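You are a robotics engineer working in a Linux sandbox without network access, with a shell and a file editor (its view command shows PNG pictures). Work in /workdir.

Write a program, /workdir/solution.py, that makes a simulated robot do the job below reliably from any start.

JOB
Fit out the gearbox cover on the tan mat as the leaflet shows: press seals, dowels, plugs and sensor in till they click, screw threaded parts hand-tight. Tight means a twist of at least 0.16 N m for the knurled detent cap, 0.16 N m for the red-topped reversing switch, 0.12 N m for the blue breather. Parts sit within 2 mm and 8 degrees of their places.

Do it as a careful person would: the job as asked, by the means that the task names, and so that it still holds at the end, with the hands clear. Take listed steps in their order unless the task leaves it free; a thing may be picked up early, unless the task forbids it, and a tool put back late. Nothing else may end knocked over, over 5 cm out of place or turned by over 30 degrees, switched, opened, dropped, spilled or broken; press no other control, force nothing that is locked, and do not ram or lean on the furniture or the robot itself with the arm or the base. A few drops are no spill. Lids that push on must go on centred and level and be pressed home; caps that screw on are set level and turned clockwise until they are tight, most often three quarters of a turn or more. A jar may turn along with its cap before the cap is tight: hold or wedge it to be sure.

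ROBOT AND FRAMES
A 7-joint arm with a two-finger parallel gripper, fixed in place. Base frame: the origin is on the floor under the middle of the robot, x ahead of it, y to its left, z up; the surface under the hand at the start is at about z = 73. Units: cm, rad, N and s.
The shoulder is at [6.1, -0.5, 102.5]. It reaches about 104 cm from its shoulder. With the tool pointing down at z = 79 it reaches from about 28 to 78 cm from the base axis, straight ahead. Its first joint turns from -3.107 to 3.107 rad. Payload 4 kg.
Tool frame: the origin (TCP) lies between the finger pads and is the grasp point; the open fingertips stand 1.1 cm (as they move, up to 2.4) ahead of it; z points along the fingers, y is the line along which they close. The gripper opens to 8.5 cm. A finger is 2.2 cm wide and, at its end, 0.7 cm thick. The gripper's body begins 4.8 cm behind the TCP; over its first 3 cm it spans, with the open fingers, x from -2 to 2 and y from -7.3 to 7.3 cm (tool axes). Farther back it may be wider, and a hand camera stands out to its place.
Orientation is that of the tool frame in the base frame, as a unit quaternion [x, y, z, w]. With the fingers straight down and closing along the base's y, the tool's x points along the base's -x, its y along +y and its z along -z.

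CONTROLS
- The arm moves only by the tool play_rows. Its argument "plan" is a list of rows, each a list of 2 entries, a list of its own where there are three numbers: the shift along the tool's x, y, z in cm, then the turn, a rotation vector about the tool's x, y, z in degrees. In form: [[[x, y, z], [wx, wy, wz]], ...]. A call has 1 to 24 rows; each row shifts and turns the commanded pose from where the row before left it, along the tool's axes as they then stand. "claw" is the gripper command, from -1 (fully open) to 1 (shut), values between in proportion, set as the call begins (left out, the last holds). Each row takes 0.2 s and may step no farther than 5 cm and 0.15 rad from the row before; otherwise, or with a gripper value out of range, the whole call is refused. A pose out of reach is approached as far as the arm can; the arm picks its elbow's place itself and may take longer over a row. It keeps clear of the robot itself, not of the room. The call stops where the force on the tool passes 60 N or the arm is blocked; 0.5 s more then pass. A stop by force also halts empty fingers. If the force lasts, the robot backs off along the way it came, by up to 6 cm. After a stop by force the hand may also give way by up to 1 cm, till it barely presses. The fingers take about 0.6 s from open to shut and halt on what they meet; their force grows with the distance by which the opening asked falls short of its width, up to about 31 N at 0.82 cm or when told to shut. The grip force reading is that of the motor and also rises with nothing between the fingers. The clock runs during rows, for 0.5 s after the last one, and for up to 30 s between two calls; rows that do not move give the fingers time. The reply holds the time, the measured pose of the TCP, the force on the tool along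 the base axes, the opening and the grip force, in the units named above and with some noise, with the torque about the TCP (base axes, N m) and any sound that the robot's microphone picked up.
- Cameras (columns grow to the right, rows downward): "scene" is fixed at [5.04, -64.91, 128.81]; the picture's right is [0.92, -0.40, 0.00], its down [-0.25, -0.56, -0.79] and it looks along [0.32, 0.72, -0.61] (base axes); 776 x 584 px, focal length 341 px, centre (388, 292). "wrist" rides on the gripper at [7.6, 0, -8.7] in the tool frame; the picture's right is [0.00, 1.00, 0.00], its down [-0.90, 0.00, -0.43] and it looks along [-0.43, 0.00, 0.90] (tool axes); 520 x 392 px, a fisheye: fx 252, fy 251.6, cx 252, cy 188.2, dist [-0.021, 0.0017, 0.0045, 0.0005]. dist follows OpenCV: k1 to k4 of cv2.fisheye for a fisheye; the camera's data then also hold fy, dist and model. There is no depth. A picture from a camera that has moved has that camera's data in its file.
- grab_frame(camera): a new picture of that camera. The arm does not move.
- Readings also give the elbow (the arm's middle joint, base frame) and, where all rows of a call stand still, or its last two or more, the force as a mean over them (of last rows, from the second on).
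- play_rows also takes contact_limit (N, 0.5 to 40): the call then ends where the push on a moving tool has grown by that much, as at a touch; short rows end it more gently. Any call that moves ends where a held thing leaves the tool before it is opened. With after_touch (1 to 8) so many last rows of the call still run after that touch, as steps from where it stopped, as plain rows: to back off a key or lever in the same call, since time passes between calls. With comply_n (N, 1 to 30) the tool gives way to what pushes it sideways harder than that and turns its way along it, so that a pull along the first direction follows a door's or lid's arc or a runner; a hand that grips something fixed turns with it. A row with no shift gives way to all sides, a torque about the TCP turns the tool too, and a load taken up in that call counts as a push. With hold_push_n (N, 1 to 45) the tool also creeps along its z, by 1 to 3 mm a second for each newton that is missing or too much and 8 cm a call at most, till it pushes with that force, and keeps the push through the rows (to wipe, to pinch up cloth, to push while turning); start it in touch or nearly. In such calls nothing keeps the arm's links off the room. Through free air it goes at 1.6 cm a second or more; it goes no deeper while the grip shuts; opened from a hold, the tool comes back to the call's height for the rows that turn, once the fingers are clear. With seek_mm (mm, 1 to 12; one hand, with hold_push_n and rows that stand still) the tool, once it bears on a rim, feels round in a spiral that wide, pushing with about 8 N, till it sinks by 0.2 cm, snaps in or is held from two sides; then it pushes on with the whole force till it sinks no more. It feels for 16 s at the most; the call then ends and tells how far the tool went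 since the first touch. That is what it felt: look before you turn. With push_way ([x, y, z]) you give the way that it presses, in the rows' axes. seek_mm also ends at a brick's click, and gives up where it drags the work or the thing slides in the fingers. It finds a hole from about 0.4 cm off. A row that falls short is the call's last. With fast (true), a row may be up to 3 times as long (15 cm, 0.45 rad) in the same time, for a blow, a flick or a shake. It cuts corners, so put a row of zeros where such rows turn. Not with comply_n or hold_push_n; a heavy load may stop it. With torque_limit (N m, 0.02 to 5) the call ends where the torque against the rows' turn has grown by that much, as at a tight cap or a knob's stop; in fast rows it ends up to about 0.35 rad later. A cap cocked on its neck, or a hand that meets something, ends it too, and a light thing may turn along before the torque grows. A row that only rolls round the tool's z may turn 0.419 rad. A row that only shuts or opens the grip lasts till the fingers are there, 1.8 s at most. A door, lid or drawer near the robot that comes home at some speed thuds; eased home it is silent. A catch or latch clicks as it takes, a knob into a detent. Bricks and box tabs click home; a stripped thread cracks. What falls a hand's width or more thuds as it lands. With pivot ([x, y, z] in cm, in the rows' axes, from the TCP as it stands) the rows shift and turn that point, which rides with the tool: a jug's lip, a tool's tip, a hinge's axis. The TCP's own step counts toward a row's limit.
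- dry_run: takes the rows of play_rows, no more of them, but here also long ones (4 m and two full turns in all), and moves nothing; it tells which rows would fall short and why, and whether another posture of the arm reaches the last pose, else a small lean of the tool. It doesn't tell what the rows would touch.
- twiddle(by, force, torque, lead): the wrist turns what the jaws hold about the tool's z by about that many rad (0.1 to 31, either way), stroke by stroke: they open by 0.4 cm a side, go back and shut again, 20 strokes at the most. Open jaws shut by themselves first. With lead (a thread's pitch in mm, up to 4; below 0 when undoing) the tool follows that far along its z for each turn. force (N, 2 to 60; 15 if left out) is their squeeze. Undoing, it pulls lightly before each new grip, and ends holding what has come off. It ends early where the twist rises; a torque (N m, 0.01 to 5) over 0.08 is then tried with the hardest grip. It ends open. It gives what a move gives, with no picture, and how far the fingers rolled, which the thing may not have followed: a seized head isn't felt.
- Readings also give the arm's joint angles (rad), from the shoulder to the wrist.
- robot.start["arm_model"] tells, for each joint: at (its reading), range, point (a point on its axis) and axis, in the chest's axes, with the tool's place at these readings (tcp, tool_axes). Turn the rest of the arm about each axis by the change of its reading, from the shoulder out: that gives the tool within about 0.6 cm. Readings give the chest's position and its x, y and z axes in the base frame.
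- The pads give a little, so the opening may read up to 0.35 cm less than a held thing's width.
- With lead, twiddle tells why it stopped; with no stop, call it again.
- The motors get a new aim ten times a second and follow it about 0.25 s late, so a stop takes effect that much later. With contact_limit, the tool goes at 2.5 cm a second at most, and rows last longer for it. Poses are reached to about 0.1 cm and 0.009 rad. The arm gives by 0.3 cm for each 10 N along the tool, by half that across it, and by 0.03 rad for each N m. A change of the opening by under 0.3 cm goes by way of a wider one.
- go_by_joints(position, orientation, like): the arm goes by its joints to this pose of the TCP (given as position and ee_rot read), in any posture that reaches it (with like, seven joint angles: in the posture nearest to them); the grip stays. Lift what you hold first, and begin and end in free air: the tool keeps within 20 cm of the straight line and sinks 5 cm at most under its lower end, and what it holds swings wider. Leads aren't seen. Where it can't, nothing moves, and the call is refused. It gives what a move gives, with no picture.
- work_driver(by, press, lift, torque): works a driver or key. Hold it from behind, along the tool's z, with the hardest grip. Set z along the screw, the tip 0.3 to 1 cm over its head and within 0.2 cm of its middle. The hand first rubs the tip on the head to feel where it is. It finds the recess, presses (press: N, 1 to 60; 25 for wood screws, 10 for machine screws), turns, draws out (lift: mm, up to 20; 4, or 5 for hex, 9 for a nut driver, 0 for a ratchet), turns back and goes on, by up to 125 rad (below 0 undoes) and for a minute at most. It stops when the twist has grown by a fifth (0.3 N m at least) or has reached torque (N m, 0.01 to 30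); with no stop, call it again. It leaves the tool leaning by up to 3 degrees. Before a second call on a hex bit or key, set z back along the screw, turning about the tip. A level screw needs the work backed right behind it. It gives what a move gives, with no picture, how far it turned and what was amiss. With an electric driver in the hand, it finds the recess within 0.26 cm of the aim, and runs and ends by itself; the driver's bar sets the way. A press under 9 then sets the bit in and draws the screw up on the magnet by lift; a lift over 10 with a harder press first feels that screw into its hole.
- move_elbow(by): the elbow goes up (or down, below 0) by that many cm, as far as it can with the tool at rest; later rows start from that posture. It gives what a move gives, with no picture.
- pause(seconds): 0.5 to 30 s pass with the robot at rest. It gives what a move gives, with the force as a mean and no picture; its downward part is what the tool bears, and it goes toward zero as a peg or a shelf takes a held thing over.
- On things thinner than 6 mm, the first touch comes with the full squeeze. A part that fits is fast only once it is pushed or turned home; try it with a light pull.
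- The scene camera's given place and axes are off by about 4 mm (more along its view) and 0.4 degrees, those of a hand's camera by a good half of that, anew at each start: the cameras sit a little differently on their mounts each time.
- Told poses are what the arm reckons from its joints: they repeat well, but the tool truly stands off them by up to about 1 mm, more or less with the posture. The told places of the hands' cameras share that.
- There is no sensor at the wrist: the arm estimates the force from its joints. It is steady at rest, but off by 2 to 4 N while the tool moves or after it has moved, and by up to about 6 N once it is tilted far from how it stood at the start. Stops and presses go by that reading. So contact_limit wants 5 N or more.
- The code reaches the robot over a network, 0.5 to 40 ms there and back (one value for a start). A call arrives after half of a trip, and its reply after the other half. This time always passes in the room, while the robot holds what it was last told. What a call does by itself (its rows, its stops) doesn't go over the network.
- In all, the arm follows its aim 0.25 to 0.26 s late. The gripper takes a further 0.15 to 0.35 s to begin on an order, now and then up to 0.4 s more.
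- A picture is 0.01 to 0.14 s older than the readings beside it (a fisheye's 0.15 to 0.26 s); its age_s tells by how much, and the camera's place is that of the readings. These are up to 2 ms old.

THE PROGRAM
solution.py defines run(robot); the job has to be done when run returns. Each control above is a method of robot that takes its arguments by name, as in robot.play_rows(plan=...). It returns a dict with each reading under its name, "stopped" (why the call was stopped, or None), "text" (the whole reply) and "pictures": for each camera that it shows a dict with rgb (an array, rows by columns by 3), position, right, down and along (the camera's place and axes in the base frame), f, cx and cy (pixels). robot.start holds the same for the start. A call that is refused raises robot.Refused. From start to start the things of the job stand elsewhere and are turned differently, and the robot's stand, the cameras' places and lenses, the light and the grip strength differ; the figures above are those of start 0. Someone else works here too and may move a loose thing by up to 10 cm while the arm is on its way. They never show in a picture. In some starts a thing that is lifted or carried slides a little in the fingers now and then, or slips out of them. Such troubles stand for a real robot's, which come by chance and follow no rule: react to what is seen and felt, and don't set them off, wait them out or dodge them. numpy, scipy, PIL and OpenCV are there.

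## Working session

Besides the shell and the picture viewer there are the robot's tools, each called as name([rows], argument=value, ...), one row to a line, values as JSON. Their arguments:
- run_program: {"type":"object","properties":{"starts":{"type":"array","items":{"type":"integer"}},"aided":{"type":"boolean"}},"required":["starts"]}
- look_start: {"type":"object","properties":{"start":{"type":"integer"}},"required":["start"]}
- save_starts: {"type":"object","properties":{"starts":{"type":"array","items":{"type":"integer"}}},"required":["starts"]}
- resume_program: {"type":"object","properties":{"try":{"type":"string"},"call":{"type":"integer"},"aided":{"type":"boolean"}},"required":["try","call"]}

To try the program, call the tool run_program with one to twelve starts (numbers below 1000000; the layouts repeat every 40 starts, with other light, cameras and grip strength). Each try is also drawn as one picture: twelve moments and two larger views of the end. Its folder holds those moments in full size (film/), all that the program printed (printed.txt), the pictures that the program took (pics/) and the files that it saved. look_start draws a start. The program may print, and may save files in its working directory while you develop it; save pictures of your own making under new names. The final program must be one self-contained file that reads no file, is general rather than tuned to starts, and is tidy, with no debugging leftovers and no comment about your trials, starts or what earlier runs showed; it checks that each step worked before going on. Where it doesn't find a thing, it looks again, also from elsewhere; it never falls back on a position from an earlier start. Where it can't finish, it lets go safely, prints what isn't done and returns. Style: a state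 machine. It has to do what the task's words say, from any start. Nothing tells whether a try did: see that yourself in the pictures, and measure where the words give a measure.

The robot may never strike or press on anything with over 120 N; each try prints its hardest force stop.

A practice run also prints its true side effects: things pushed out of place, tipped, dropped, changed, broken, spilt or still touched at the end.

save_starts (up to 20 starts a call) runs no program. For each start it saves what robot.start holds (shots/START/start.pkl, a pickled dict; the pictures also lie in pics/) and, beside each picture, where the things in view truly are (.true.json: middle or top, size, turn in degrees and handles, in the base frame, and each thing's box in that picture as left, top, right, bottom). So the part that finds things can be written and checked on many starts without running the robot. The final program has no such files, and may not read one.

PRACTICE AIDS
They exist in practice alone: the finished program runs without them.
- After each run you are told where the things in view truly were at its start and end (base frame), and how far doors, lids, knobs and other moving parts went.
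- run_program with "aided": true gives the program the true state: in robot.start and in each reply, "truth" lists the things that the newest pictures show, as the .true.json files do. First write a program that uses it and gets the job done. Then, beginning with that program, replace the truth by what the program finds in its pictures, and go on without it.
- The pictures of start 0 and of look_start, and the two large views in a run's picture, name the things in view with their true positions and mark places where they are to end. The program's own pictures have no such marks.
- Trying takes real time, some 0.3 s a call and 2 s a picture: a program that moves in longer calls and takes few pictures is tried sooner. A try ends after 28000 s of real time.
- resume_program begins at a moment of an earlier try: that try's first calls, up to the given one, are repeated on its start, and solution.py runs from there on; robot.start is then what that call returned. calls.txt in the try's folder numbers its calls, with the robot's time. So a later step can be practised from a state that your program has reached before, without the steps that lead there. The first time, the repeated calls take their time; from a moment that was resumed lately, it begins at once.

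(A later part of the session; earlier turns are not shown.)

```bash
cd /workdir && cat src/10_base.py
```

```text
"""Fit out the gearbox cover in the order of its leaflet.

Units are cm, rad and N. The cover's frame has its origin midway between the dowel
bores, x towards the leaflet and y to the left; heights are those of the base frame.
"""
from collections import namedtuple

import cv2
import numpy as np
from scipy.optimize import least_squares
from scipy.spatial.transform import Rotation

TABLE = 73.0
UP = np.array([0.0, 0.0, 1.0])

Bore = namedtuple("Bore", "x y rim radius boss")
BORES = {
    "large": Bore(0.2, 8.8, 76.94, 2.41, 3.0),
    "small": Bore(3.4, 1.6, 76.94, 1.81, 2.4),
    "detent": Bore(5.0, -4.6, 78.54, 0.79, 1.5),
    "vent": Bore(1.2, -9.8, 78.23, 0.65, 1.2),
    "switch": Bore(-5.2, -11.2, 77.62, 0.85, 1.6),
    "sensor": Bore(-1.8, -3.6, 78.02, 0.85, 1.4),
    "dowel 1": Bore(-5.8, 12.7, 77.33, 0.73, 1.3),
    "dowel 2": Bore(5.8, -12.7, 77.33, 0.73, 1.3),
    "port 1": Bore(6.4, 6.2, 77.23, 1.07, 1.6),
    "port 2": Bore(-6.0, 7.0, 77.23, 1.07, 1.6),
    "port 3": Bore(-5.2, 1.8, 77.23, 1.07, 1.6),
}


# ---------------------------------------------------------------- geometry

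def wrap(angle):
    return (angle + np.pi) % (2 * np.pi) - np.pi


def turn_z(angle):
    c, s = np.cos(angle), np.sin(angle)
    return np.array([[c, -s, 0.0], [s, c, 0.0], [0.0, 0.0, 1.0]])


def flat(angle):
    return np.array([np.cos(angle), np.sin(angle), 0.0])


def at_height(point, z):
    return np.array([point[0], point[1], z], float)


def ring(count):
    angles = np.linspace(0, 2 * np.pi, count, endpoint=False)
    return np.stack([np.cos(angles), np.sin(angles), 0 * angles], 1)


def box_points(xs, ys, zs, step):
    """A grid of points that fills a box."""
    axes = [np.linspace(a, b, int(abs(b - a) / step) + 2) for a, b in (xs, ys, zs)]
    return np.stack(np.meshgrid(*axes), -1).reshape(-1, 3)


def level_grid(reach, step):
    values = np.arange(-reach, reach + step / 2, step)
    return np.stack(np.meshgrid(values, values, [0.0]), -1).reshape(-1, 3)


class Frame:
    """A level frame: a place on the floor plan and a turn about the vertical."""

    def __init__(self, x, y, angle):
        self.origin, self.angle, self.axes = np.array([x, y, 0.0]), angle, turn_z(angle)

    def to_base(self, points):
        return np.asarray(points, float) @ self.axes.T + self.origin

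    def to_local(self, points):
        return (np.asarray(points, float) - self.origin) @ self.axes


# ---------------------------------------------------------------- the arm

SHOULDER = np.array([6.1, -0.5, 102.5])
WRIST_TO_TCP = 30.95
UPPER_ARM, FOREARM = 42.1, 31.4
ARM_SPAN, SPARE_SPAN = (24.0, 72.0), 0.7
MAX_SWIVEL, MAX_BEND = 2.6, 1.95
FULL_OPENING = 8.5

# Heading is the direction in which the hand camera stands off the tool's axis;
# tilt swings the fingers towards that side, about the line along which they close.
Pose = namedtuple("Pose", "point heading tilt")


def tool_axes(heading, tilt):
    c, s = np.cos(tilt), np.sin(tilt)
    return turn_z(heading) @ np.array([[c, 0.0, s], [0.0, -1.0, 0.0], [s, 0.0, -c]])


def bearing_of(point):
    return np.arctan2(point[1] - SHOULDER[1], point[0] - SHOULDER[0])


def wrist_of(pose):
    return pose.point - WRIST_TO_TCP * tool_axes(pose.heading, pose.tilt)[:, 2]


def reachable(pose, stretch=0.0):
    """Whether the arm reaches a pose with its elbow up, within the range of its wrist."""
    wrist = wrist_of(pose)
    span, bearing = np.linalg.norm(wrist - SHOULDER), bearing_of(wrist)
    if not ARM_SPAN[0] < span < ARM_SPAN[1] + stretch or abs(pose.heading - bearing) > MAX_SWIVEL:
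        return False
    slope = (np.arcsin((wrist[2] - SHOULDER[2]) / span)
             - np.arccos((span ** 2 + FOREARM ** 2 - UPPER_ARM ** 2) / (2 * span * FOREARM)))
    forearm = np.cos(slope) * flat(bearing) + np.sin(slope) * UP
    return forearm @ (pose.point - wrist) > WRIST_TO_TCP * np.cos(MAX_BEND)


def within_reach(pose):
    """The pose, shifted level by as much as the arm's length asks."""
    x, y, z = wrist_of(pose) - SHOULDER
    limits = np.sqrt(np.maximum(np.square(np.add(ARM_SPAN, [0, SPARE_SPAN])) - z * z, 1))
    out = np.hypot(x, y)
    return shifted(pose, np.array([x, y, 0]) * (np.clip(out, *limits) / out - 1))


def fingertip(opening):
    """How far the fingertips stand ahead of the TCP."""
    return np.sqrt(32.5 - (opening / 2 - 0.63) ** 2) - 3.3


def between(a, b, share):
    return Pose(*(u + (v - u) * share for u, v in zip(a, b)))


def shifted(pose, shift):
    return pose._replace(point=pose.point + shift)


class Arm:
    """Moves the tool through poses and keeps the newest readings."""

    STILL = [[0.0, 0.0, 0.0], [0.0, 0.0, 0.0]]

    def __init__(self, robot):
        self.robot = robot
        self.sounds = []
        self.read(robot.start)

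    def read(self, reply):
        self.reply = reply
        self.point = np.array(reply["position"], float)
        self.axes = Rotation.from_quat(reply["ee_rot"]).as_matrix()
        self.opening, self.squeeze = reply["grip_width"], reply["grip_force"]
        self.joints = reply["joint angles"]
        self.stopped = reply["stopped"]
        self.sounds += [line for line in reply["text"].split("\n") if line.startswith("heard")]
        heading = np.arctan2(self.axes[0, 1], -self.axes[1, 1])
        expected = bearing_of(self.point) + self.joints[6]
        heading = expected + wrap(heading - expected)
        tilt = np.arctan2(self.axes[:, 2] @ flat(heading), -self.axes[2, 2])
        self.pose = Pose(self.point, heading, tilt)

    def heard(self, *words):
        return any(word in sound for sound in self.sounds for word in words)

    def play(self, rows, opening=None, **options):
        if opening is not None:
            options["claw"] = float(np.clip(1 - 2 * opening / FULL_OPENING, -1, 1))
        for first in range(0, len(rows), 24):
            self.read(self.robot.play_rows(plan=rows[first:first + 24], **options))
            if self.stopped:
                return False
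        return True

    def wait(self, rows=1, **options):
        return self.play([self.STILL] * rows, **options)

    def go(self, *poses, step=4.5, rest=0, **options):
        """Along straight lines through the poses; False if the call was stopped."""
        poses = (self.pose,) + poses
        lengths = [max(np.linalg.norm(b.point - a.point) / step,
                       np.hypot(b.heading - a.heading, b.tilt - a.tilt) / 0.125) + 1e-6
                   for a, b in zip(poses, poses[1:])]
        way = np.r_[0, np.cumsum(lengths)]
        table = np.array([np.r_[pose.point, pose.heading, pose.tilt] for pose in poses])
        rows, point, axes = [], self.point, self.axes
        for at in np.linspace(0, way[-1], int(way[-1]) + 2)[1:]:
            via = np.array([np.interp(at, way, column) for column in table.T])
            spin = Rotation.from_matrix(axes.T @ tool_axes(*via[3:])).as_rotvec()
            spin *= min(1.0, 0.148 / (np.linalg.norm(spin) + 1e-9))
            rows.append([(axes.T @ (via[:3] - point)).tolist(), np.degrees(spin).tolist()])
            point, axes = via[:3], axes @ Rotation.from_rotvec(spin).as_matrix()
        return self.play(rows + [self.STILL] * rest, **options)

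    def back_off(self, distance, step, **options):
        """Straight back along the fingers, whichever way the hand leans."""
        count = int(np.ceil(distance / step))
        return self.play([[[0.0, 0.0, -distance / count], [0.0, 0.0, 0.0]]] * count, **options)

    def settle(self, pose, within=0.05):
        """Works off what friction leaves of a move."""
        for _ in range(3):
            if np.linalg.norm((self.point - pose.point)[:2]) < within:
                break
            self.go(pose)

    def unfold(self, point):
        """To a point in free air, with the elbow up and the wrist joint in mid-range."""
        heading = bearing_of(point)
        try:
            self.read(self.robot.go_by_joints(
                position=[float(v) for v in point],
                orientation=Rotation.from_matrix(tool_axes(heading, 0)).as_quat().tolist(),
                like=[float(heading), 0.3, 0.0, 1.5, 0.0, 1.3, 0.0]))
        except self.robot.Refused:
            self.go(Pose(point, heading, 0.0))


# ---------------------------------------------------------------- the hand camera

def finger_boxes(opening):
    """The gripper's moving parts as (x, y, z) ranges in the tool frame."""
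    half, tip = opening / 2, fingertip(opening)
    for side in (-1, 1):
        for wide, inner, outer, low, high in ((1.1, 0.0, 0.7, 0.0, 3.8),
                                              (1.1, 0.7, 1.35, 0.65, 2.0),
                                              (1.2, 0.7, 1.9, 2.0, 3.2),
                                              (1.35, 0.7, 2.5, 3.2, 4.4),
                                              (1.95, 0.1, 1.4, 3.85, 5.3)):
            yield (-wide, wide), (side * (half + inner), side * (half + outer)), (tip - high, tip - low)


class View:
    """One picture of the hand camera. The mount is its shift and turn from the told place."""

    def __init__(self, picture, arm, mount):
        self.picture = picture
        self.rgb = np.asarray(picture["rgb"], np.float32)
        self.grey = np.log(cv2.GaussianBlur(self.rgb.mean(2), (0, 0), 0.6) + 12)
        self.pose, self.tool, self.opening = arm.pose, (arm.point, arm.axes), arm.opening
        self.remount(mount)
        self.free = self.unblocked()

    def remount(self, mount):
        told = np.stack([self.picture[key] for key in ("right", "down", "along")], 1)
        self.eye = self.picture["position"] + told @ mount[:3]
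        self.axes = told @ Rotation.from_rotvec(mount[3:]).as_matrix()

    def lens(self, angle):
        k, square = self.picture["dist"], angle * angle
        return 1 + square * (k[0] + square * (k[1] + square * (k[2] + square * k[3])))

    def project(self, points):
        p, pic = (points - self.eye) @ self.axes, self.picture
        off = np.hypot(p[..., 0], p[..., 1]) + 1e-9
        angle = np.minimum(np.arctan2(off, p[..., 2]), 1.5)
        scale = angle * self.lens(angle) / off
        return np.stack([pic["cx"] + pic["f"] * scale * p[..., 0],
                         pic["cy"] + pic["fy"] * scale * p[..., 1]], -1)

    def rays(self, pixels):
        pic = self.picture
        x, y = (pixels[..., 0] - pic["cx"]) / pic["f"], (pixels[..., 1] - pic["cy"]) / pic["fy"]
        angle = bent = np.hypot(x, y) + 1e-9
        for _ in range(3):
            angle = bent / self.lens(angle)
        scale = np.sin(angle) / bent
        return np.stack([x * scale, y * scale, np.cos(angle)], -1) @ self.axes.T

    def on_level(self, pixels, z):
        rays = self.rays(pixels)
        return self.eye + rays * ((z - self.eye[2]) / np.minimum(rays[..., 2], -1e-3))[..., None]

    def unblocked(self):
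        """The pixels that show neither the gripper nor the lens's dark rim."""
        rows, columns = self.grey.shape
        free = np.zeros((rows, columns), np.uint8)
        cv2.circle(free, (int(self.picture["cx"]), int(self.picture["cy"])), 258, 1, -1)
        free[[0, -1]] = free[:, [0, -1]] = 0
        point, axes = self.tool
        knuckle = fingertip(self.opening) - 4.3
        links = [((-2.0, 2.0), (y, y + 2.5), (-9.0, knuckle)) for y in (-7.5, -5.0, 2.5, 5.0)]
        links.append(((-2.0, 2.0), (-2.5, 2.5), (-9.0, -4.6)))
        for box in links + list(finger_boxes(self.opening)):
            pixels = self.project(point + box_points(*box, 2.0) @ axes.T)
            cv2.fillConvexPoly(free, cv2.convexHull(pixels.round().astype(np.int32)), 0)
        return cv2.erode(free, np.ones((5, 5), np.uint8)).astype(np.float32)

    def sees(self, pixels):
        return sample(self.free, pixels) > 0.99


def sample(image, pixels, method=cv2.INTER_LINEAR):
    """Interpolated values of an image at an array of pixel places."""
    shape, count = pixels.shape[:-1], pixels[..., 0].size
    grid = np.zeros((count // 1024 + 1, 1024, 2), np.float32)
    grid.reshape(-1, 2)[:count] = pixels.reshape(-1, 2)
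    values = cv2.remap(image, grid, None, method)
    return values.reshape(-1, *image.shape[2:])[:count].reshape(shape + image.shape[2:])


# ---------------------------------------------------------------- finding the cover

def bore_centre(cover, name):
    bore = BORES[name]
    return cover.to_base([bore.x, bore.y, bore.rim])


def search_cover(view):
    """Matches the pattern of dark bores; gives the best frame and its score."""
    cell, half = 0.25, 220
    corner = view.on_level(np.array([view.picture["cx"], view.picture["cy"] - 30]), 77.4)[:2] - half * cell
    x, y = np.meshgrid(*(corner[:, None] + cell * np.arange(2 * half)))
    maps = {}
    for name, bore in BORES.items():
        pixels = view.project(np.stack([x, y, 0 * x + bore.rim], -1))
        grey, seen = sample(view.grey, pixels), view.sees(pixels)
        sides = []
        for way in ring(8):
            grid = np.zeros((41, 41), np.float32)
            for radius, sign in ((bore.radius + 0.25, 1), (bore.radius - 0.4, -1)):
                column, row = (20 + way[:2] * radius / cell).round().astype(int)
                grid[row, column] += sign
            sides.append(cv2.filter2D(grey, -1, grid))
        contrast = np.sort(sides, 0)[:3].mean(0)
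        maps[name] = np.clip(contrast / (0.15 if bore.radius > 1.5 else 0.35), 0, 1) * seen
    maps = {name: cv2.dilate(m.astype(np.float32), np.ones((3, 3))) + 0.2 * m.astype(np.float32)
            for name, m in maps.items()}
    best = (-1.0, None)
    for angle in np.radians(np.arange(-180, 180, 1.5)):
        total = np.zeros((2 * half - 120,) * 2, np.float32)
        for name, bore in BORES.items():
            column, row = (60 + turn_z(angle)[:2, :2] @ [bore.x, bore.y] / cell).round().astype(int)
            total += maps[name][row:row + len(total), column:column + len(total)]
        _, score, _, place = cv2.minMaxLoc(total)
        if score > best[0]:
            best = (score, Frame(*(corner + (np.array(place) + 60) * cell), angle))
    return best[1], best[0] / (1.2 * len(BORES))


def rim_shift(view, cover):
    """The level shift of the cover at which its rims stand out best in one picture."""
    shifts, total = level_grid(1.8, 0.15), 0
    for name, bore in BORES.items():
        outer, inner = (view.project(bore_centre(cover, name) + shifts[:, None] + radius * ring(16))
                        for radius in (bore.radius + 0.15, bore.radius - 0.15))
        contrast = np.tanh((sample(view.grey, outer) - sample(view.grey, inner)) / 0.4)
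        total = total + (contrast * view.sees(outer) * view.sees(inner)).sum(1)
    return shifts[total.argmax()]


def rim_pixels(view, centre, radius, reach):
    """Where a bore's dark inside meets its bright rim, within reach of the expected circle."""
    ways, radii = ring(32), radius + np.linspace(-reach, reach, 25)
    pixels = view.project(centre + ways[:, None] * radii[:, None])
    slope = np.gradient(np.exp(sample(view.grey, pixels)), axis=1)
    peak = slope.max(1, keepdims=True)
    weight = np.clip(slope - 0.6 * peak, 0, None) + 1e-9
    good = (view.sees(pixels).all(1) & (peak[:, 0] > 0.35 * np.median(peak))
            & (peak[:, 0] > 0) & (abs(slope.argmax(1) - 12) < 12))
    found = (weight * radii).sum(1) / weight.sum(1)
    return view.project(centre + ways * found[:, None])[good]


def rim_misfit(view, pixels, centre, radius):
    """Distances in pixels of rim points from a circle; blur may widen all of them alike."""
    off = np.linalg.norm(view.on_level(pixels, centre[2]) - centre, axis=1) - radius
    return (off - 0.8 * off.mean()) * view.picture["f"] / np.linalg.norm(centre - view.eye)


def fit_cover(views, cover, mount):
    """Refines the cover's frame and the camera's mount together.

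    Also gives how far the picture that agrees least would have the cover shifted.
    """
    values = np.r_[cover.origin[:2], cover.angle, mount]
    spread = np.r_[[0.3] * 3, [0.004] * 3]

    def apply(values):
        for view in views:
            view.remount(values[3:])
        return Frame(*values[:3])

    def misfit(values):
        frame = apply(values)
        parts = [rim_misfit(view, pixels, bore_centre(frame, name), BORES[name].radius)
                 for view, name, pixels in rims]
        return np.concatenate(parts + [values[3:] / spread])

    for reach in (0.45, 0.4, 0.3, 0.2):
        frame = apply(values)
        shifts = [rim_shift(view, frame) if reach > 0.35 else 0 for view in views]
        rims = [(view, name, rim_pixels(view, bore_centre(frame, name) + shift, bore.radius, reach))
                for view, shift in zip(views, shifts) for name, bore in BORES.items()]
        rims = [rim for rim in rims if len(rim[2]) >= 26]
        if len(rims) < 5:
            return cover, mount, np.inf
        values = least_squares(misfit, values, loss="soft_l1", f_scale=0.3,
                               x_scale=np.r_[0.1, 0.1, 0.01, spread], max_nfev=15).x
    frame = apply(values)
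    facing = [view for view in views if np.linalg.norm((view.eye - frame.origin)[:2]) < 12]
    return frame, values[3:], max((np.linalg.norm(rim_shift(view, frame)) for view in facing), default=0.0)
```

```bash
cd /workdir && cat src/20_world.py
```

```text
# ---------------------------------------------------------------- the parts

# A part is a stack of convex prisms on its own z axis, with its foot at the origin.
# The marks are discs on a prism's upper and lower face, as (radius, look).
Prism = namedtuple("Prism", "outline low high wall face above below", defaults=[(), ()])
CIRCLE = ring(20)[:, :2]


class Kind:
    """A kind of part.

    Width is what the jaws close on, hold the fingertips' height above the foot, flats the
    angle between the ways in which the jaws can close, rests the slopes of its axis when it lies.
    It counts as upside down where its edges fit better that way by more than the turnover factor.
    """

    def __init__(self, name, stack, width=0.0, hold=0.0, flats=0.0, rests=(0.0,), turnover=None):
        self.name, self.stack, self.length = name, stack, stack[-1].high
        self.width, self.hold, self.flats, self.rests, self.turnover = width, hold, flats, rests, turnover
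        self.waist = next(prism for prism in stack if prism.high > hold)
        self.head = max((self.waist.low + self.waist.high) / 2, min(1.45, self.length - 0.6))
        self.reversible = len(stack) == 1 and stack[0].above == stack[0].below
        self.looks = {look for prism in stack for look in (prism.wall, prism.face, *dict(prism.above).values())}


def drum(radius, *rest):
    return Prism(radius * CIRCLE, *rest)


def block(xs, ys, low, high, wall, face):
    corners = [(xs[0], ys[0]), (xs[1], ys[0]), (xs[1], ys[1]), (xs[0], ys[1])]
    return Prism(np.array(corners), low, high, wall, face)


def bearing(name, radius, height, hole):
    marks = (radius - 0.28, "cage"), (hole + 0.28, "steel"), (hole, "hole")
    return Kind(name, [drum(radius, 0, height, "mirror", "steel", marks, marks)], 2 * radius, 0.75)


def seal(name, radius, height, hole, look):
    above, below = [(hole, "hole")], [(radius - 0.4, look), (hole, "hole")]
    return Kind(name, [drum(radius, 0, height, look, look, above, below)], 2 * radius, 0.4, turnover=1.17)


EAR = np.vstack([1.2 * ring(20)[:11] @ turn_z(np.pi / 2).T,
                 0.7 * ring(12)[:7] @ turn_z(-np.pi / 2).T + [2.1, 0, 0]])[:, :2]
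LARGE_BEARING = bearing("large ball bearing", 2.35, 1.5, 1.2)
SMALL_BEARING = bearing("small ball bearing", 1.75, 1.4, 0.8)
LARGE_SEAL = seal("large oil seal", 2.85, 1.2, 1.15, "brown")
SMALL_SEAL = seal("small oil seal", 2.25, 1.1, 0.85, "black")
PLUNGER = Kind("detent plunger",
               [drum(0.73, 0, 1.1, "mirror", "steel"), drum(0.41, 1.1, 3.8, "stem", "steel")],
               0.82, 2.55, rests=(-0.12,))
SPRING = Kind("green detent spring",
              [drum(0.7, 0, 2.6, "green", "green", [(0.45, "hole")], [(0.45, "hole")])], 1.42, 1.55)
CAP = Kind("knurled detent cap",
           [drum(1.53, 0, 2.7, "knurl", "brass", [], [(1.15, "brass")])], 3.08, 1.2, turnover=1.45)
BREATHER = Kind("blue breather",
                [drum(0.55, 0, 1.1, "stem", "steel"), drum(0.85, 1.1, 1.95, "stem", "steel"),
                 drum(1.25, 1.95, 3.15, "blue", "blue"), drum(0.8, 3.15, 3.4, "blue", "blue")],
                2.48, 2.0, rests=(0.0, 0.35))
SWITCH = Kind("red-topped reversing switch",
              [drum(0.8, 0, 0.9, "stem", "steel"),
               Prism(1.56 * ring(6)[:, :2], 0.9, 2.2, "mirror", "steel"),
               drum(0.9, 2.2, 3.3, "red", "red")],
              2.68, 1.15, flats=np.pi / 3, rests=(0.0, -0.33, 0.72))
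SENSOR = Kind("black speed sensor",
              [drum(0.8, 0, 1.7, "black", "black"), Prism(EAR, 1.7, 2.1, "black", "black"),
               block((-0.75, 0.75), (-0.9, 0.9), 2.1, 3.6, "black", "black"),
               block((-0.5, 0.5), (-0.7, 0.7), 3.6, 4.4, "grey", "grey")],
              1.65, 2.4, flats=np.pi / 2, rests=(-0.14,))
DOWEL = Kind("hollow dowel", [drum(0.7, 0, 2.2, "black", "black")], 1.4, 1.3)
PLUG = Kind("yellow port plug",
            [drum(1.0, 0, 0.85, "yellow", "yellow"), drum(1.5, 0.85, 1.7, "yellow", "yellow", [(1.22, "cup")])],
            2.96, 0.92, rests=(0.0, 0.6), turnover=0.92)


class Part:
    """A part where it was seen: the middle of its foot, and its axes as columns."""

    def __init__(self, kind, foot, axes=np.eye(3), score=0.0, shown=0.0):
        self.kind, self.foot, self.axes = kind, np.array(foot, float), axes
        self.score, self.shown = score, shown
        self.middle = self.foot + axes[:, 2] * kind.length / 2
        self.corners = np.vstack([self.place(p.outline, z) for p in kind.stack for z in (p.low, p.high)])
        self.floor = self.corners[:, 2].min()
        self.on_mat = abs(self.floor - TABLE) < 1e-3
        self.standing = self.on_mat and axes[2, 2] > 0.999
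        (x, y), radius = cv2.minEnclosingCircle(self.corners[:, :2].astype(np.float32))
        self.post = x, y, radius, self.corners[:, 2].max()

    def place(self, outline, z):
        return self.foot + np.c_[outline, np.full(len(outline), z)] @ self.axes.T

    def moved(self, shift, score=0.0, shown=0.0):
        return Part(self.kind, self.foot + shift, self.axes, score, shown)

    def flipped(self):
        return Part(self.kind, 2 * self.middle - self.foot, self.axes * [1, -1, -1], self.score, self.shown)

    def girth(self, way):
        """How wide it is along a direction where the jaws take it."""
        return np.ptp(self.place(self.kind.waist.outline, 0.0) @ way)

    def turned(self, angle, pivot):
        return Part(self.kind, pivot + turn_z(angle) @ (self.foot - pivot), turn_z(angle) @ self.axes)


# ---------------------------------------------------------------- the station

# Fixed things in the cover's frame, as x range, y range and top.
PLATE = ((-9.2, 9.2), (-15.2, 15.2), 73.7)
CASTING = ((-8.0, 8.0), (-14.2, 14.2), 76.2)
RACK = ((-8.0, 9.5), (-22.4, -18.8), 74.5)
SURROUNDINGS = (((-40.0, 40.0), (-120.0, -39.0), 84.0), ((33.0, 60.0), (-120.0, 120.0), 200.0),
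                ((-22.0, 32.0), (41.0, 120.0), 76.5), ((8.0, 32.0), (48.0, 120.0), 100.0))
MAT = ((-21.5, 31.5), (-36.0, 35.9))
BENCH = ((-22.4, 32.4), (-36.9, 38.1))
LEAFLET_HALF, LEAFLET_DEPTH, LEAFLET_TOP, LEAFLET_LEAN = 21.0, 19.3, 99.5, np.radians(30)


def inside(points, xs, ys, margin=0.0):
    return ((points[..., 0] > xs[0] + margin) & (points[..., 0] < xs[1] - margin)
            & (points[..., 1] > ys[0] + margin) & (points[..., 1] < ys[1] - margin))


class Solid:
    """A box that stands on the table, its front leaning back by an angle."""

    def __init__(self, frame, xs, ys, top, lean=0.0):
        normals = np.array([[-np.cos(lean), 0, np.sin(lean)], [1, 0, 0], [0, -1, 0], [0, 1, 0], [0, 0, 1]])
        corners = np.array([[xs[0], ys[0], TABLE], [xs[1], ys[1], top]])[[0, 1, 0, 1, 1]]
        self.normals = normals @ frame.axes.T
        self.offsets = (self.normals * frame.to_base(corners)).sum(1)

    def gap(self, points, stretch=1.0):
        """Signed distance, in which height above the top counts by the stretch."""
        off = points @ self.normals.T - self.offsets
        off[..., -1] *= stretch
        return np.linalg.norm(np.maximum(off, 0), axis=-1) + np.minimum(off.max(-1), 0)

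    def hides(self, eye, points, margin=0.0):
        """Whether it stands between the eye and the points."""
        enter, leave = 0.0, 1.0
        for normal, offset in zip(self.normals, self.offsets + margin):
            along = (points - eye) @ normal + 1e-9
            share = (offset - eye @ normal) / along
            enter = np.maximum(enter, np.where(along < 0, share, 0))
            leave = np.minimum(leave, np.where(along > 0, share, 1))
        return enter < leave


def post_gap(points, x, y, radius, top, stretch):
    """Signed distance from an upright cylinder."""
    side, above = np.hypot(points[..., 0] - x, points[..., 1] - y) - radius, (points[..., 2] - top) * stretch
    return np.hypot(np.maximum(side, 0), np.maximum(above, 0)) + np.minimum(np.maximum(side, above), 0)


def hand_points(opening):
    """The hand as balls in the tool frame: their middles and radii."""
    fingers = np.vstack([box_points(*box, 1.1) for box in finger_boxes(opening)])
    swing = 0.58 - np.arcsin((opening / 2 - 0.57) / 5.75)
    joints = np.array([[opening / 2 + 2.55, fingertip(opening) - 5.1],
                       [3.06 + 3.17 * np.cos(swing), -8.35 + 3.17 * np.sin(swing)], [3.06, -8.35]])
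    links = np.vstack([np.linspace(joints[0], joints[1], 6), np.linspace(joints[1], joints[2], 4)])
    balls = [(x, side * y, z, 0.7) for x in (-0.75, 0.75) for side in (-1, 1) for y, z in links]
    balls += [(x, y, z, 1.3) for x in (-0.8, 0.8) for y in (-2.4, -0.8, 0.8, 2.4) for z in (-5.9, -7.5)]
    balls += [(0, 0, z, 4.6) for z in (-12, -15, -19, -24, -29, -33)]
    balls += [(x, y, -9.6, 2.2) for x in (4.5, 7.8) for y in (-0.8, 0.8)]
    balls += [(5.6, y, -17.5, 2.4) for y in (-3, 0, 3)]
    balls = np.vstack([np.c_[fingers, np.zeros(len(fingers))], balls])
    return balls[:, :3], balls[:, 3]


def in_base(poses, points):
    """Points of the tool frame at each of the poses."""
    return np.array([pose.point + points @ tool_axes(pose.heading, pose.tilt).T for pose in poses])


def densely(poses):
    """The path through the poses in short steps that the arm can reach."""
    path = []
    for a, b in zip(poses, poses[1:]):
        turn = np.hypot(b.heading - a.heading, b.tilt - a.tilt)
        count = int(np.ceil(max(np.linalg.norm(b.point - a.point) / 2.0, turn / 0.06) - 1e-6))
        path += [within_reach(between(a, b, (i + 1) / count)) for i in range(count)]
    return path


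class Station:
    """What is known of the room: the cover, the leaflet, and loose and fitted parts."""

    def __init__(self, cover):
        self.cover = cover
        self.fixtures = [Solid(cover, *box) for box in (PLATE, CASTING, RACK)]
        self.surroundings = [Solid(cover, *box) for box in SURROUNDINGS]
        self.bosses = [Part(Kind(name, [drum(bore.boss, 0, bore.rim - CASTING[2], "steel", "steel")]),
                            at_height(bore_centre(cover, name), CASTING[2])) for name, bore in BORES.items()]
        self.loose = []
        self.fitted = []
        self.shunned = []
        self.place_leaflet(10.5, 0.0, 0.0, LEAFLET_HALF + 11)

    def place_leaflet(self, x, y, angle, half=LEAFLET_HALF):
        frame = Frame(*self.cover.to_base([x, y, 0])[:2], self.cover.angle + angle)
        self.leaflet = Solid(frame, (0, LEAFLET_DEPTH), (-half, half), LEAFLET_TOP, LEAFLET_LEAN)

    def can_hold(self, part):
        """Whether a part could be where it seems to be."""
        return (inside(self.cover.to_local(part.middle), *BENCH) and self.leaflet.gap(part.middle) > 0
                and self.fixtures[1].gap(part.middle) > 0
                and all(np.linalg.norm(other.middle - part.middle) > 1.3 for other in self.loose + self.fitted))

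    def at_bore(self, name):
        """A bore's boss and the parts that are in it."""
        centre = bore_centre(self.cover, name)
        return [part for part in self.bosses + self.fitted if np.linalg.norm((part.foot - centre)[:2]) < 0.5]

    def gap(self, points, skip=(), stretch=1.0):
        """Distance of points from all that stands on the table."""
        gaps = [solid.gap(points, stretch) for solid in self.fixtures + self.surroundings + [self.leaflet]]
        posts = [part.post for part in self.bosses + self.loose + self.fitted if part not in skip]
        low = points[..., 2].min()
        return np.min(gaps + [post_gap(points, *post, stretch) for post in posts if post[3] > low - 4], 0)

    def room(self, poses, opening, skip=(), stretch=4.0):
        """For each pose, the hand's distance from the nearest thing.

        Heights are known better than places, so that under the fingers counts by the stretch.
        """
        middles, radii = hand_points(opening)
        points, sharp = in_base(poses, middles), radii == 0
        gaps = self.gap(points, skip, np.where(sharp, stretch, 1))
        return (np.minimum(gaps, (points[..., 2] - TABLE) * np.where(sharp, 6, 1)) - radii).min(1)

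    def viewpoint(self, target, distance, swivel=0.0):
        """A free pose from which the camera looks down at a point as steeply as it can."""
        eye, sight = np.array([7.6, 0, -8.7]), np.array([-0.21, 0, 0.978])
        options = []
        for farther in (0, 5, 10, 16):
            for off in np.radians(np.arange(-90, 91, 15)):
                for tilt in np.radians(np.arange(0, 49, 6)):
                    heading = bearing_of(target) + swivel + off
                    point = target - tool_axes(heading, tilt) @ (eye + (distance + farther) * sight)
                    pose = Pose(point, heading, tilt)
                    if reachable(pose):
                        options.append((abs(tilt - 0.2) + 0.3 * abs(off) + 0.05 * farther, pose))
        options.sort(key=lambda option: option[0])
        return next((pose for _, pose in options if self.room([pose], FULL_OPENING)[0] > 2.5), None)

    def route(self, start, goal, opening, load=None):
        """A path to the goal over the things in between, as low as is safe.

        The load is the held part's corners in the tool frame.
        """
        def room(poses):
            gaps = self.room(poses, opening, stretch=1.0)
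            return gaps if load is None else np.minimum(gaps, self.gap(in_base(poses, load)).min(1))

        ends = room([start, goal]) - 0.1
        front = [self.cover.to_base([min(x, -2.0), y, 0])
                 for x, y, _ in (self.cover.to_local(pose.point) for pose in (start, goal))]
        detours = [[], front[:1], front[1:], front]
        lowest = min(start.point[2], goal.point[2])
        if np.linalg.norm((goal.point - start.point)[:2]) > 8:
            hanging = hand_points(opening)[0] if load is None else load
            drop = max(pose.point[2] - in_base([pose], hanging)[..., 2].min() for pose in (start, goal))
            lowest = max(lowest, TABLE + (5 if load is None else 3) + drop)
        best = (-np.inf, [])
        for lift, detour in ((lift, d) for lift in np.arange(0, 30, 1.5) for d in detours[:1 + 3 * (lift > 7)]):
            height = lowest + lift
            stops = [start.point] + detour + [goal.point]
            way = np.r_[0, np.cumsum([np.linalg.norm((b - a)[:2]) + 1e-3 for a, b in zip(stops, stops[1:])])]
            poses = [between(start, goal, share) for share in way / way[-1]]
            poses = [pose._replace(point=at_height(stop, max(height, pose.point[2])))
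                     for pose, stop in zip(poses, stops)]
            path = densely([start] + poses + [goal]) or [goal]
            need = [end + 0.25 * np.linalg.norm([via.point - pose.point for via in path], axis=1)
                    for end, pose in zip(ends, (start, goal))]
            spare = (room(path) - np.minimum(np.minimum(*need), 1.0)).min()
            if spare >= 0:
                return path
            best = max(best, (spare, path), key=lambda option: option[0])
        return best[1]
```

```bash
cd /workdir && cat src/50_job.py
```

```text
# ---------------------------------------------------------------- the job

COVER_VIEWS = (((-1, -7, 77), 19, -1.5), ((-1, 7, 77), 19, -1.5), ((-2, 0, 77), 25, 0.0),
               ((-1, 7, 77), 19, 1.5), ((-1, -7, 77), 19, 1.5))
MAT_VIEWS = tuple(((x, y, TABLE), 28, 0.0) for x, y in ((16, 30), (-10, 26), (-15, 0), (-10, -26), (14, -29)))
CLOSE_VIEWS = tuple(((x, y, TABLE), 22, swivel) for x, y, swivel in (
    (22, 30, -0.4), (6, 28, 0.5), (-12, 30, 0.5), (-14, 12, -0.8), (-14, -8, 0.8), (-14, -28, -0.5),
    (0, -17, 0.6), (4, -30, -0.5), (22, -29, 0.4), (10, -7, 0.0), (10, 8, 0.0)))
TOUCH = 6
PRESSES = (14, 26, 40)
MAX_TRIES, MAX_FAULTS = 20, 5
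CLEAR_HEIGHT = 95.0
THREAD_LEAD = 1.5


class Job:
    """A state machine: each state does one thing, checks it and returns the next state."""

    def __init__(self, robot):
        self.robot, self.arm = robot, Arm(robot)
        self.mount = np.zeros(6)
        self.station, self.bare_views, self.bare_with = None, [], []
        self.todo, self.undone = list(STEPS), []
        self.step = self.part = self.inspected = self.grip = None
        self.trusted = []
        self.held = self.target = self.released = None
        self.tries = self.searches = self.offers = self.faults = 0
        self.fast = self.failed = False

    def run(self):
        state = self.find_cover
        while state:
            try:
                state = state()
            except Exception as fault:
                state = self.recover(fault)

    # ------------------------------------------------------------ tools of the states

    def look(self):
        return View(self.robot.grab_frame(camera="wrist")["pictures"]["wrist"], self.arm, self.mount)

    def move(self, *poses, **options):
        """A move through free air, taken up again once if it is stopped with an empty hand."""
        return self.arm.go(*poses, **options) or (not self.held and self.arm.go(poses[-1], **options))

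    def travel(self, goal, opening=None, rest=0):
        load = self.held.part.corners if self.held else None
        path = self.station.route(self.arm.pose, goal, max(self.arm.opening, opening or 0), load)
        self.move(*path, step=2.2 if self.held else 4.5, opening=opening, rest=rest)
        return np.linalg.norm(self.arm.point - goal.point) < 1.5

    def straighten(self, slack):
        """Brings the arm back to its plain posture if its elbow or wrist has wandered farther than the slack."""
        arm = self.arm
        if max(abs(arm.joints[2]), abs(arm.joints[4]), 1.1 - arm.joints[5]) > slack:
            rest = at_height(SHOULDER + 42 * flat(bearing_of(self.station.cover.origin)), 104)
            self.travel(Pose(rest, arm.pose.heading, 0.0))
            arm.unfold(rest)

    def look_from(self, pose):
        self.straighten(0.8)
        self.travel(pose, FULL_OPENING, rest=2)
        return self.look()

    def tour(self, sights):
        """Pictures of points in the cover's frame, each from a distance and with a swivel."""
        station = self.station
        poses = [station.viewpoint(station.cover.to_base(point), *rest) for point, *rest in sights]
        return [self.look_from(pose) for pose in poses if pose]

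    def scenes(self, sights):
        return [Scene(view, self.station) for view in self.tour(sights)]

    def scenes_round(self, point):
        x, y, _ = self.station.cover.to_local(point)
        return self.scenes([((x + off, y, TABLE), 22, swivel) for off, swivel in ((2, -1.0), (-2, 1.0))])

    def missing(self):
        """The kinds that are still needed and whose place is not known."""
        kinds = [step.kind for step in self.todo]
        for part in self.station.loose:
            if part.kind in kinds:
                kinds.remove(part.kind)
        return kinds

    def review(self, scenes):
        """Forgets the parts that have left their places on the mat; True if all are there."""
        loose, gone = self.station.loose, []
        for part in (part for part in loose if part.on_mat):
            for scene in scenes:
                scene.explain([other for other in loose if other is not part])
            near = [scene for scene in scenes if scene.shows_well(part)]
            if near and not still_there(best_shift(near, part, level_grid(0.4, 0.1))):
                gone.append(part)
        self.station.loose = [part for part in loose if part not in gone]
        return not gone

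    def take_stock(self, scenes):
        self.review(scenes)
        if self.step and self.step.kind in self.missing():
            self.station.loose += filter(None, [find_fallen(scenes, self.station, self.step.kind)])
        self.station.loose += find_parts(scenes, self.station, self.missing())

    def holding(self):
        arm, held = self.arm, self.held
        return arm.squeeze > 0.7 if held.kind in SOFT else arm.opening > min(0.5 * held.width, 0.6)

    def close_on(self, kind, width):
        """Shuts the jaws, only lightly on rubber."""
        self.arm.wait(3, opening=width - 1.1 if kind in SOFT else 0.0)

    def foot_height(self):
        return self.held.at(self.arm.pose).foot[2]

    def feel_down(self, pose, depth, force, step=0.2):
        """From a pose straight down till the push has grown by the force; True at a touch."""
        return not self.arm.go(shifted(pose, -depth * UP), step=step, contact_limit=force)

    def let_go(self, play=0.9):
        """Opens a little and draws the hand back."""
        self.arm.wait(3, opening=self.held.width + play if self.held else None)
        self.held = None
        self.arm.back_off(2.0, 1.0)
        self.move(within_reach(backed(self.arm.pose, 2)), step=2.0)

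    # ------------------------------------------------------------ getting to know the station

    def find_cover(self):
        arm = self.arm
        cover, score = search_cover(View(self.robot.start["pictures"]["wrist"], arm, self.mount))
        first = bearing_of(cover.origin) if score > 0.5 else 0.4
        arm.go(within_reach(arm.pose._replace(point=at_height(arm.point, 110))), opening=FULL_OPENING)
        arm.unfold(at_height(SHOULDER + 40 * flat(first), 110))
        for bearing in first + np.array([0, -0.5, -1.0, -1.5, 0.5, 1.0]):
            arm.go(Pose(at_height(SHOULDER + 54 * flat(bearing), 106), bearing, 0.25), rest=2)
            view = self.look()
            cover, score = search_cover(view)
            if score > 0.6:
                cover, self.mount, _ = fit_cover([view], cover, self.mount)
                self.station = Station(cover)
                return self.survey
        return self.finish

    def survey(self):
        self.bare_views = self.tour(COVER_VIEWS)
        views = self.bare_views + self.tour(MAT_VIEWS)
        cover, self.mount, error = fit_cover(views, self.station.cover, self.mount)
        if error > 0.5:
            self.tries += 1
            return self.find_cover if self.tries < 3 else self.finish
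        self.station = Station(cover)
        leaflet = find_leaflet([Scene(view, self.station) for view in views], cover)
        if leaflet:
            self.station.place_leaflet(*leaflet)
        self.take_stock([Scene(view, self.station) for view in views])
        if self.missing():
            self.take_stock(self.scenes(CLOSE_VIEWS))
        self.trusted = list(self.station.loose)
        return self.next_step

    def search(self):
        """Looks for what has gone: round the hand, on the cover, ever more widely, and last by touch in its bore."""
        station = self.station
        scenes = self.scenes_round(self.arm.point)
        compared = [Scene(self.look_from(view.pose), station, view, self.bare_with) for view in self.bare_views]
        self.searches += 1
        self.take_stock(scenes + compared + (self.scenes(MAT_VIEWS) if self.searches % 3 == 0 else []))
        for sights in (MAT_VIEWS, CLOSE_VIEWS):
            if self.missing():
                self.take_stock(self.scenes(sights) + compared)
        if any(part.kind is self.step.kind for part in station.loose):
            return self.choose
        self.tries += MAX_TRIES // 2
        may_be_in = self.released and self.step.kind is not SPRING and self.tries <= MAX_TRIES
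        return self.press if may_be_in else self.give_up("it was not found")

    def inspect(self):
        """Looks closely at a part that does not stand as it should, from two sides."""
        station, part = self.station, self.part
        scenes = self.scenes_round(part.middle)
        station.loose = [other for other in station.loose if other is not part]
        self.inspected = find_fallen(scenes, station, part.kind, [part])
        if not self.inspected:
            return self.search
        station.loose.append(self.inspected)
        return self.choose

    # ------------------------------------------------------------ one step of the leaflet

    def next_step(self):
        if not self.todo:
            return self.finish
        if self.step and self.step.kind is SMALL_SEAL:
            self.bare_views, self.bare_with = self.tour(COVER_VIEWS), list(self.station.fitted)
        self.step, self.station.shunned, self.released = self.todo[0], [], None
        self.tries = self.searches = 0
        if any(step.bore == self.step.bore for step, _ in self.undone):
            return self.give_up("the part below it is not in")
        return self.choose

    def choose(self):
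        """Chooses a part and a grip; one that has fallen onto something comes first."""
        self.tries += 1
        if self.tries > MAX_TRIES:
            return self.give_up("it took too many tries")
        parts = [part for part in self.station.loose if part.kind is self.step.kind]
        if not parts:
            return self.search
        parts = [part for part in parts if not part.on_mat] or parts
        grips = [(best_grip(self.station, part, self.step), part) for part in parts]
        self.grip, self.part = min(grips, key=lambda option: option[0].cost if option[0] else np.inf)
        part = self.part
        doubtful = not part.standing or not self.grip or (part.kind.turnover and part not in self.trusted)
        if part.on_mat and doubtful and part is not self.inspected:
            return self.inspect
        self.straighten(0.5)
        return self.approach if self.grip else self.sweep

    def approach(self):
        """Goes to just before the grip and looks whether the part is still as it was seen."""
        station, part = self.station, self.part
        if not self.travel(backed(self.grip.pose, STAND_OFF), self.grip.opening, rest=2):
            station.shunned.append(self.grip.pose)
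            self.straighten(0.0)
            return self.choose
        if not part.on_mat:
            return self.pick
        scene = Scene(self.look(), station)
        station.loose.remove(part)
        scene.explain(station.loose)
        self.part = refine([scene], part, 1.0)
        if not still_there(self.part):
            return self.search
        station.loose.append(self.part)
        if part is not self.inspected and seems_to_lie(scene, self.part):
            return self.inspect
        self.inspected = self.part
        if not self.review([scene]):
            return self.search
        self.grip = best_grip(station, self.part, self.step)
        if not self.grip or np.linalg.norm(self.part.middle - part.middle) > 0.55:
            return self.choose
        return self.pick

    def sweep(self):
        """Pushes a part out of a tight spot with the shut fingers."""
        arm, plan = self.arm, best_sweep(self.station, self.part)
        if not plan:
            return self.give_up("the hand has no room to take it")
        pose, shift = plan
        self.station.shunned.append(pose)
        self.travel(within_reach(shifted(pose, 3 * UP)), 0.0)
        if arm.go(shifted(pose, 2.5 * UP), pose, step=0.5, contact_limit=8):
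            arm.go(shifted(pose, shift), step=0.4, contact_limit=12)
        eased = shifted(arm.pose, -0.3 * shift / np.linalg.norm(shift))
        arm.go(eased, within_reach(shifted(eased, 3 * UP)), step=1.0)
        self.station.loose.remove(self.part)
        return self.search

    def pick(self):
        """Grips the part, checks its width and lifts it."""
        arm, station, part, grip = self.arm, self.station, self.part, self.grip
        self.travel(backed(grip.pose, 4), grip.opening)
        arm.go(backed(grip.pose, 2.2), step=2.0)
        if arm.go(grip.pose, step=0.5, contact_limit=10):
            arm.settle(grip.pose)
        station.loose.remove(part)
        station.shunned.append(grip.pose)
        if np.linalg.norm(arm.point - grip.pose.point) > 0.6:
            self.let_go()
            return self.search
        arm.sounds.clear()
        self.fast = self.failed = False
        self.close_on(part.kind, grip.width)
        self.held = Held(grip.part, arm.pose, grip.width)
        self.held.centre()
        if not self.holding() or (part.standing and part.kind not in SOFT and abs(arm.opening - grip.width) > 0.27):
            stub = part.kind is PLUG and abs(arm.opening - np.ptp(PLUG.stack[0].outline)) < 0.2
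            self.let_go(grip.opening - grip.width)
            if not stub:
                return self.search
            self.inspected = part.flipped()
            station.loose.append(self.inspected)
            return self.choose
        if part.kind not in SOFT:
            self.held.width = arm.opening
        if np.linalg.norm((part.middle - bore_centre(station.cover, self.step.bore))[:2]) < 1:
            self.target = grip.pose
            return self.take_out
        arm.go(shifted(arm.pose, 1.0 * UP), within_reach(shifted(arm.pose, 3.0 * UP)), step=1.0)
        if not self.holding():
            return self.lost
        station.shunned.pop()
        self.target = placing(station, self.held, self.step, SPARE_SPAN / 2) if grip.final else None
        return self.carry if self.target else self.set_down

    def set_down(self):
        """Puts the part on a free spot, standing if it can, to take it again with a better grip."""
        pose = resting_place(self.station, self.held, self.part.foot)
        self.travel(within_reach(shifted(pose, 2.5 * UP)))
        if not self.holding():
            return self.lost
        part = self.held.at(pose)
        upright = abs(part.axes[2, 2]) > 0.98
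        if self.arm.go(shifted(pose, (0.6 if upright else 0.3) * UP), step=0.5, contact_limit=8) and upright:
            self.feel_down(pose, 0.0 if self.held.kind in SOFT else 0.15, 5, step=0.1)
        self.let_go(1.2)
        self.part = resting(part.kind, at_height(part.middle, TABLE), turn_z(azimuth(part.axes[:, 0])))
        self.station.loose.append(self.part)
        if not self.grip.part.standing or self.failed:
            return self.inspect
        self.trusted.append(self.part)
        return self.choose

    def lost(self):
        self.held = None
        self.arm.wait(5)
        self.move(within_reach(shifted(self.arm.pose, 3 * UP)))
        return self.press if self.arm.heard("snap") else self.search

    def carry(self):
        """Takes the part to just above its bore."""
        step, self.offers, self.released = self.step, 0, (self.target, self.held)
        self.travel(within_reach(shifted(self.target, (step.entry - step.set + 2.5) * UP)), rest=1)
        return self.set_in if self.holding() else self.lost

    def set_in(self):
        """Lowers the part into its bore, feeling for the bore if it lands on the rim."""
        arm, step, target = self.arm, self.step, self.target
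        above = shifted(target, (step.entry - step.set + 0.35) * UP)
        if arm.go(above, step=0.5, contact_limit=8):
            arm.settle(above)
        if not self.holding():
            return self.lost
        if step.kind in SOFT:
            arm.wait(2, opening=self.held.width - 0.6)
            circling = [shifted(target, 0.18 * flat(k * np.pi / 4) + 0.45 * max(1 - k / 8, 0) * UP) for k in range(17)]
            arm.go(*circling, target, step=0.14)
        else:
            self.feel_down(target, 0.3 if step.finish == "screw" else 0.0, TOUCH, step=0.15)
            if not self.entered():
                arm.wait(2, hold_push_n=9, seek_mm=6, push_way=(-UP @ arm.axes).tolist())
            if not self.entered():
                return self.take_out
        if step.finish == "screw":
            return self.start_thread
        self.released = arm.pose, self.held
        self.let_go(0.7)
        return self.press

    def entered(self):
        step = self.step
        deep_enough = BORES[step.bore].rim - 0.35 if step.finish == "slip" else step.set + 0.25
        return self.arm.heard("snap") or self.foot_height() < deep_enough

    def press(self):
        """Presses the part home with the fingertips and checks its height by touch."""
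        arm, step = self.arm, self.step
        height = max([step.seat + step.kind.length] + [part.post[3] for part in self.station.at_bore(step.bore)])
        top = at_height(bore_centre(self.station.cover, step.bore), height)
        opening = step.kind.width - 1.6 if step.kind.width > 2 else 0.0
        pose = working_pose(self.station, top, opening, step.bore)
        above = shifted(pose, (step.set - step.seat + 0.8) * UP)
        near = np.linalg.norm(arm.point - above.point) < 6
        (self.move if near else self.travel)(within_reach(shifted(above, 1.5 * UP)), opening=opening)
        if arm.go(above, step=0.5, contact_limit=8):
            arm.settle(above, 0.1)
        for force in PRESSES if step.finish == "click" else (TOUCH,):
            self.feel_down(pose, 0.35 + 0.035 * force, force, step=0.12)
            excess = arm.point[2] - pose.point[2]
            clicked = step.finish != "click" or arm.heard("snap") or (self.fast and abs(excess) < 0.25)
            arm.go(shifted(pose, (max(excess, 0) + 0.3) * UP))
            proud = excess > step.entry - step.seat - 0.15 and not (step.kind in SOFT and force == PRESSES[0])
            if clicked or proud or excess < -0.25:
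                break
        self.move(within_reach(backed(above, 3)))
        if clicked and (abs(excess) < 0.25 or step.finish == "click"):
            return self.done
        return self.search if excess < -0.25 else self.retake

    def start_thread(self):
        """Turns the part a little under a light push; a light pull tells whether its thread has caught."""
        arm = self.arm
        arm.play([[[0.0, 0.0, 0.0], [0.0, 0.0, 10.0]]] * 7, hold_push_n=6)
        height = arm.point[2]
        arm.back_off(1.6, 0.15, contact_limit=12)
        if arm.point[2] < height + 0.3:
            return self.screw
        self.offers += 1
        return self.set_in if self.offers < 3 else self.take_out

    def screw(self):
        """Turns the part in till the twist is reached."""
        arm = self.arm
        for _ in range(3):
            arm.read(self.robot.twiddle(by=24.0, lead=THREAD_LEAD, torque=self.step.twist))
            if arm.stopped:
                break
        self.released = self.target._replace(point=arm.point), self.held
        tight = "torque asked" in (arm.stopped or "")
        self.let_go(1.2)
        return self.press if tight else self.retake

    def retake(self):
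        """Grips a part that does not sit right where the hand left it, and unscrews it if need be."""
        arm, (pose, held) = self.arm, self.released
        self.travel(within_reach(backed(pose, 3)), held.width + 1.0)
        arm.go(pose, step=0.4, contact_limit=8)
        for _ in range(2 if self.step.finish == "screw" else 0):
            arm.read(self.robot.twiddle(by=-24.0, lead=-THREAD_LEAD))
            if arm.stopped:
                break
        self.close_on(held.kind, held.width)
        self.held = held
        return self.take_out

    def take_out(self):
        """Lifts a part that did not go in, to take it anew from the mat."""
        arm, height = self.arm, self.arm.point[2]
        rise = max(self.step.entry + 2.5 - self.foot_height(), 2.0)
        arm.go(within_reach(shifted(arm.pose, rise * UP)), step=0.4, contact_limit=15)
        if not self.holding():
            return self.lost
        self.failed = True
        return self.set_down if arm.point[2] > height + 0.8 else self.stuck

    def stuck(self):
        """A part that a pull does not lift has caught in its bore; it is driven home from there."""
        self.tries += 3
        self.fast = True
        if self.step.finish == "screw" and self.tries <= MAX_TRIES:
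            return self.screw
        self.released = self.arm.pose, self.held
        self.let_go()
        return self.press if self.tries <= MAX_TRIES else self.give_up("it is stuck in its bore")

    def done(self):
        step, cover = self.todo.pop(0), self.station.cover
        foot = at_height(bore_centre(cover, step.bore), step.seat)
        self.station.fitted.append(Part(step.kind, foot, turn_z(cover.angle + np.pi)))
        return self.next_step

    # ------------------------------------------------------------ ending

    def give_up(self, why):
        self.undone.append((self.todo.pop(0), why))
        return self.next_step

    def recover(self, fault):
        """Takes the step up again after a refused call or another fault, and ends if they keep coming."""
        print(f"Fault: {fault}")
        self.faults += 1
        if self.faults > MAX_FAULTS + 2:
            return self.report
        if self.faults > MAX_FAULTS or not (self.step and self.todo):
            return self.finish
        return self.set_down if self.held else self.choose

    def finish(self):
        """Lowers what the hand still holds till it rests, and takes the hand clear."""
        arm = self.arm
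        if self.held:
            self.feel_down(arm.pose, self.held.at(arm.pose).floor - TABLE, TOUCH, step=0.5)
            self.let_go()
        arm.go(within_reach(shifted(arm.pose, max(CLEAR_HEIGHT - arm.point[2], 0) * UP)))
        return self.report

    def report(self):
        left = "the work was broken off" if self.step else "the cover was not found"
        for step, why in self.undone + [(step, left) for step in self.todo]:
            print(f"Not done: {step.kind.name} ({step.bore}): {why}.")
        if not self.undone and not self.todo:
            print("All parts are fitted.")


def run(robot):
    Job(robot).run()
```

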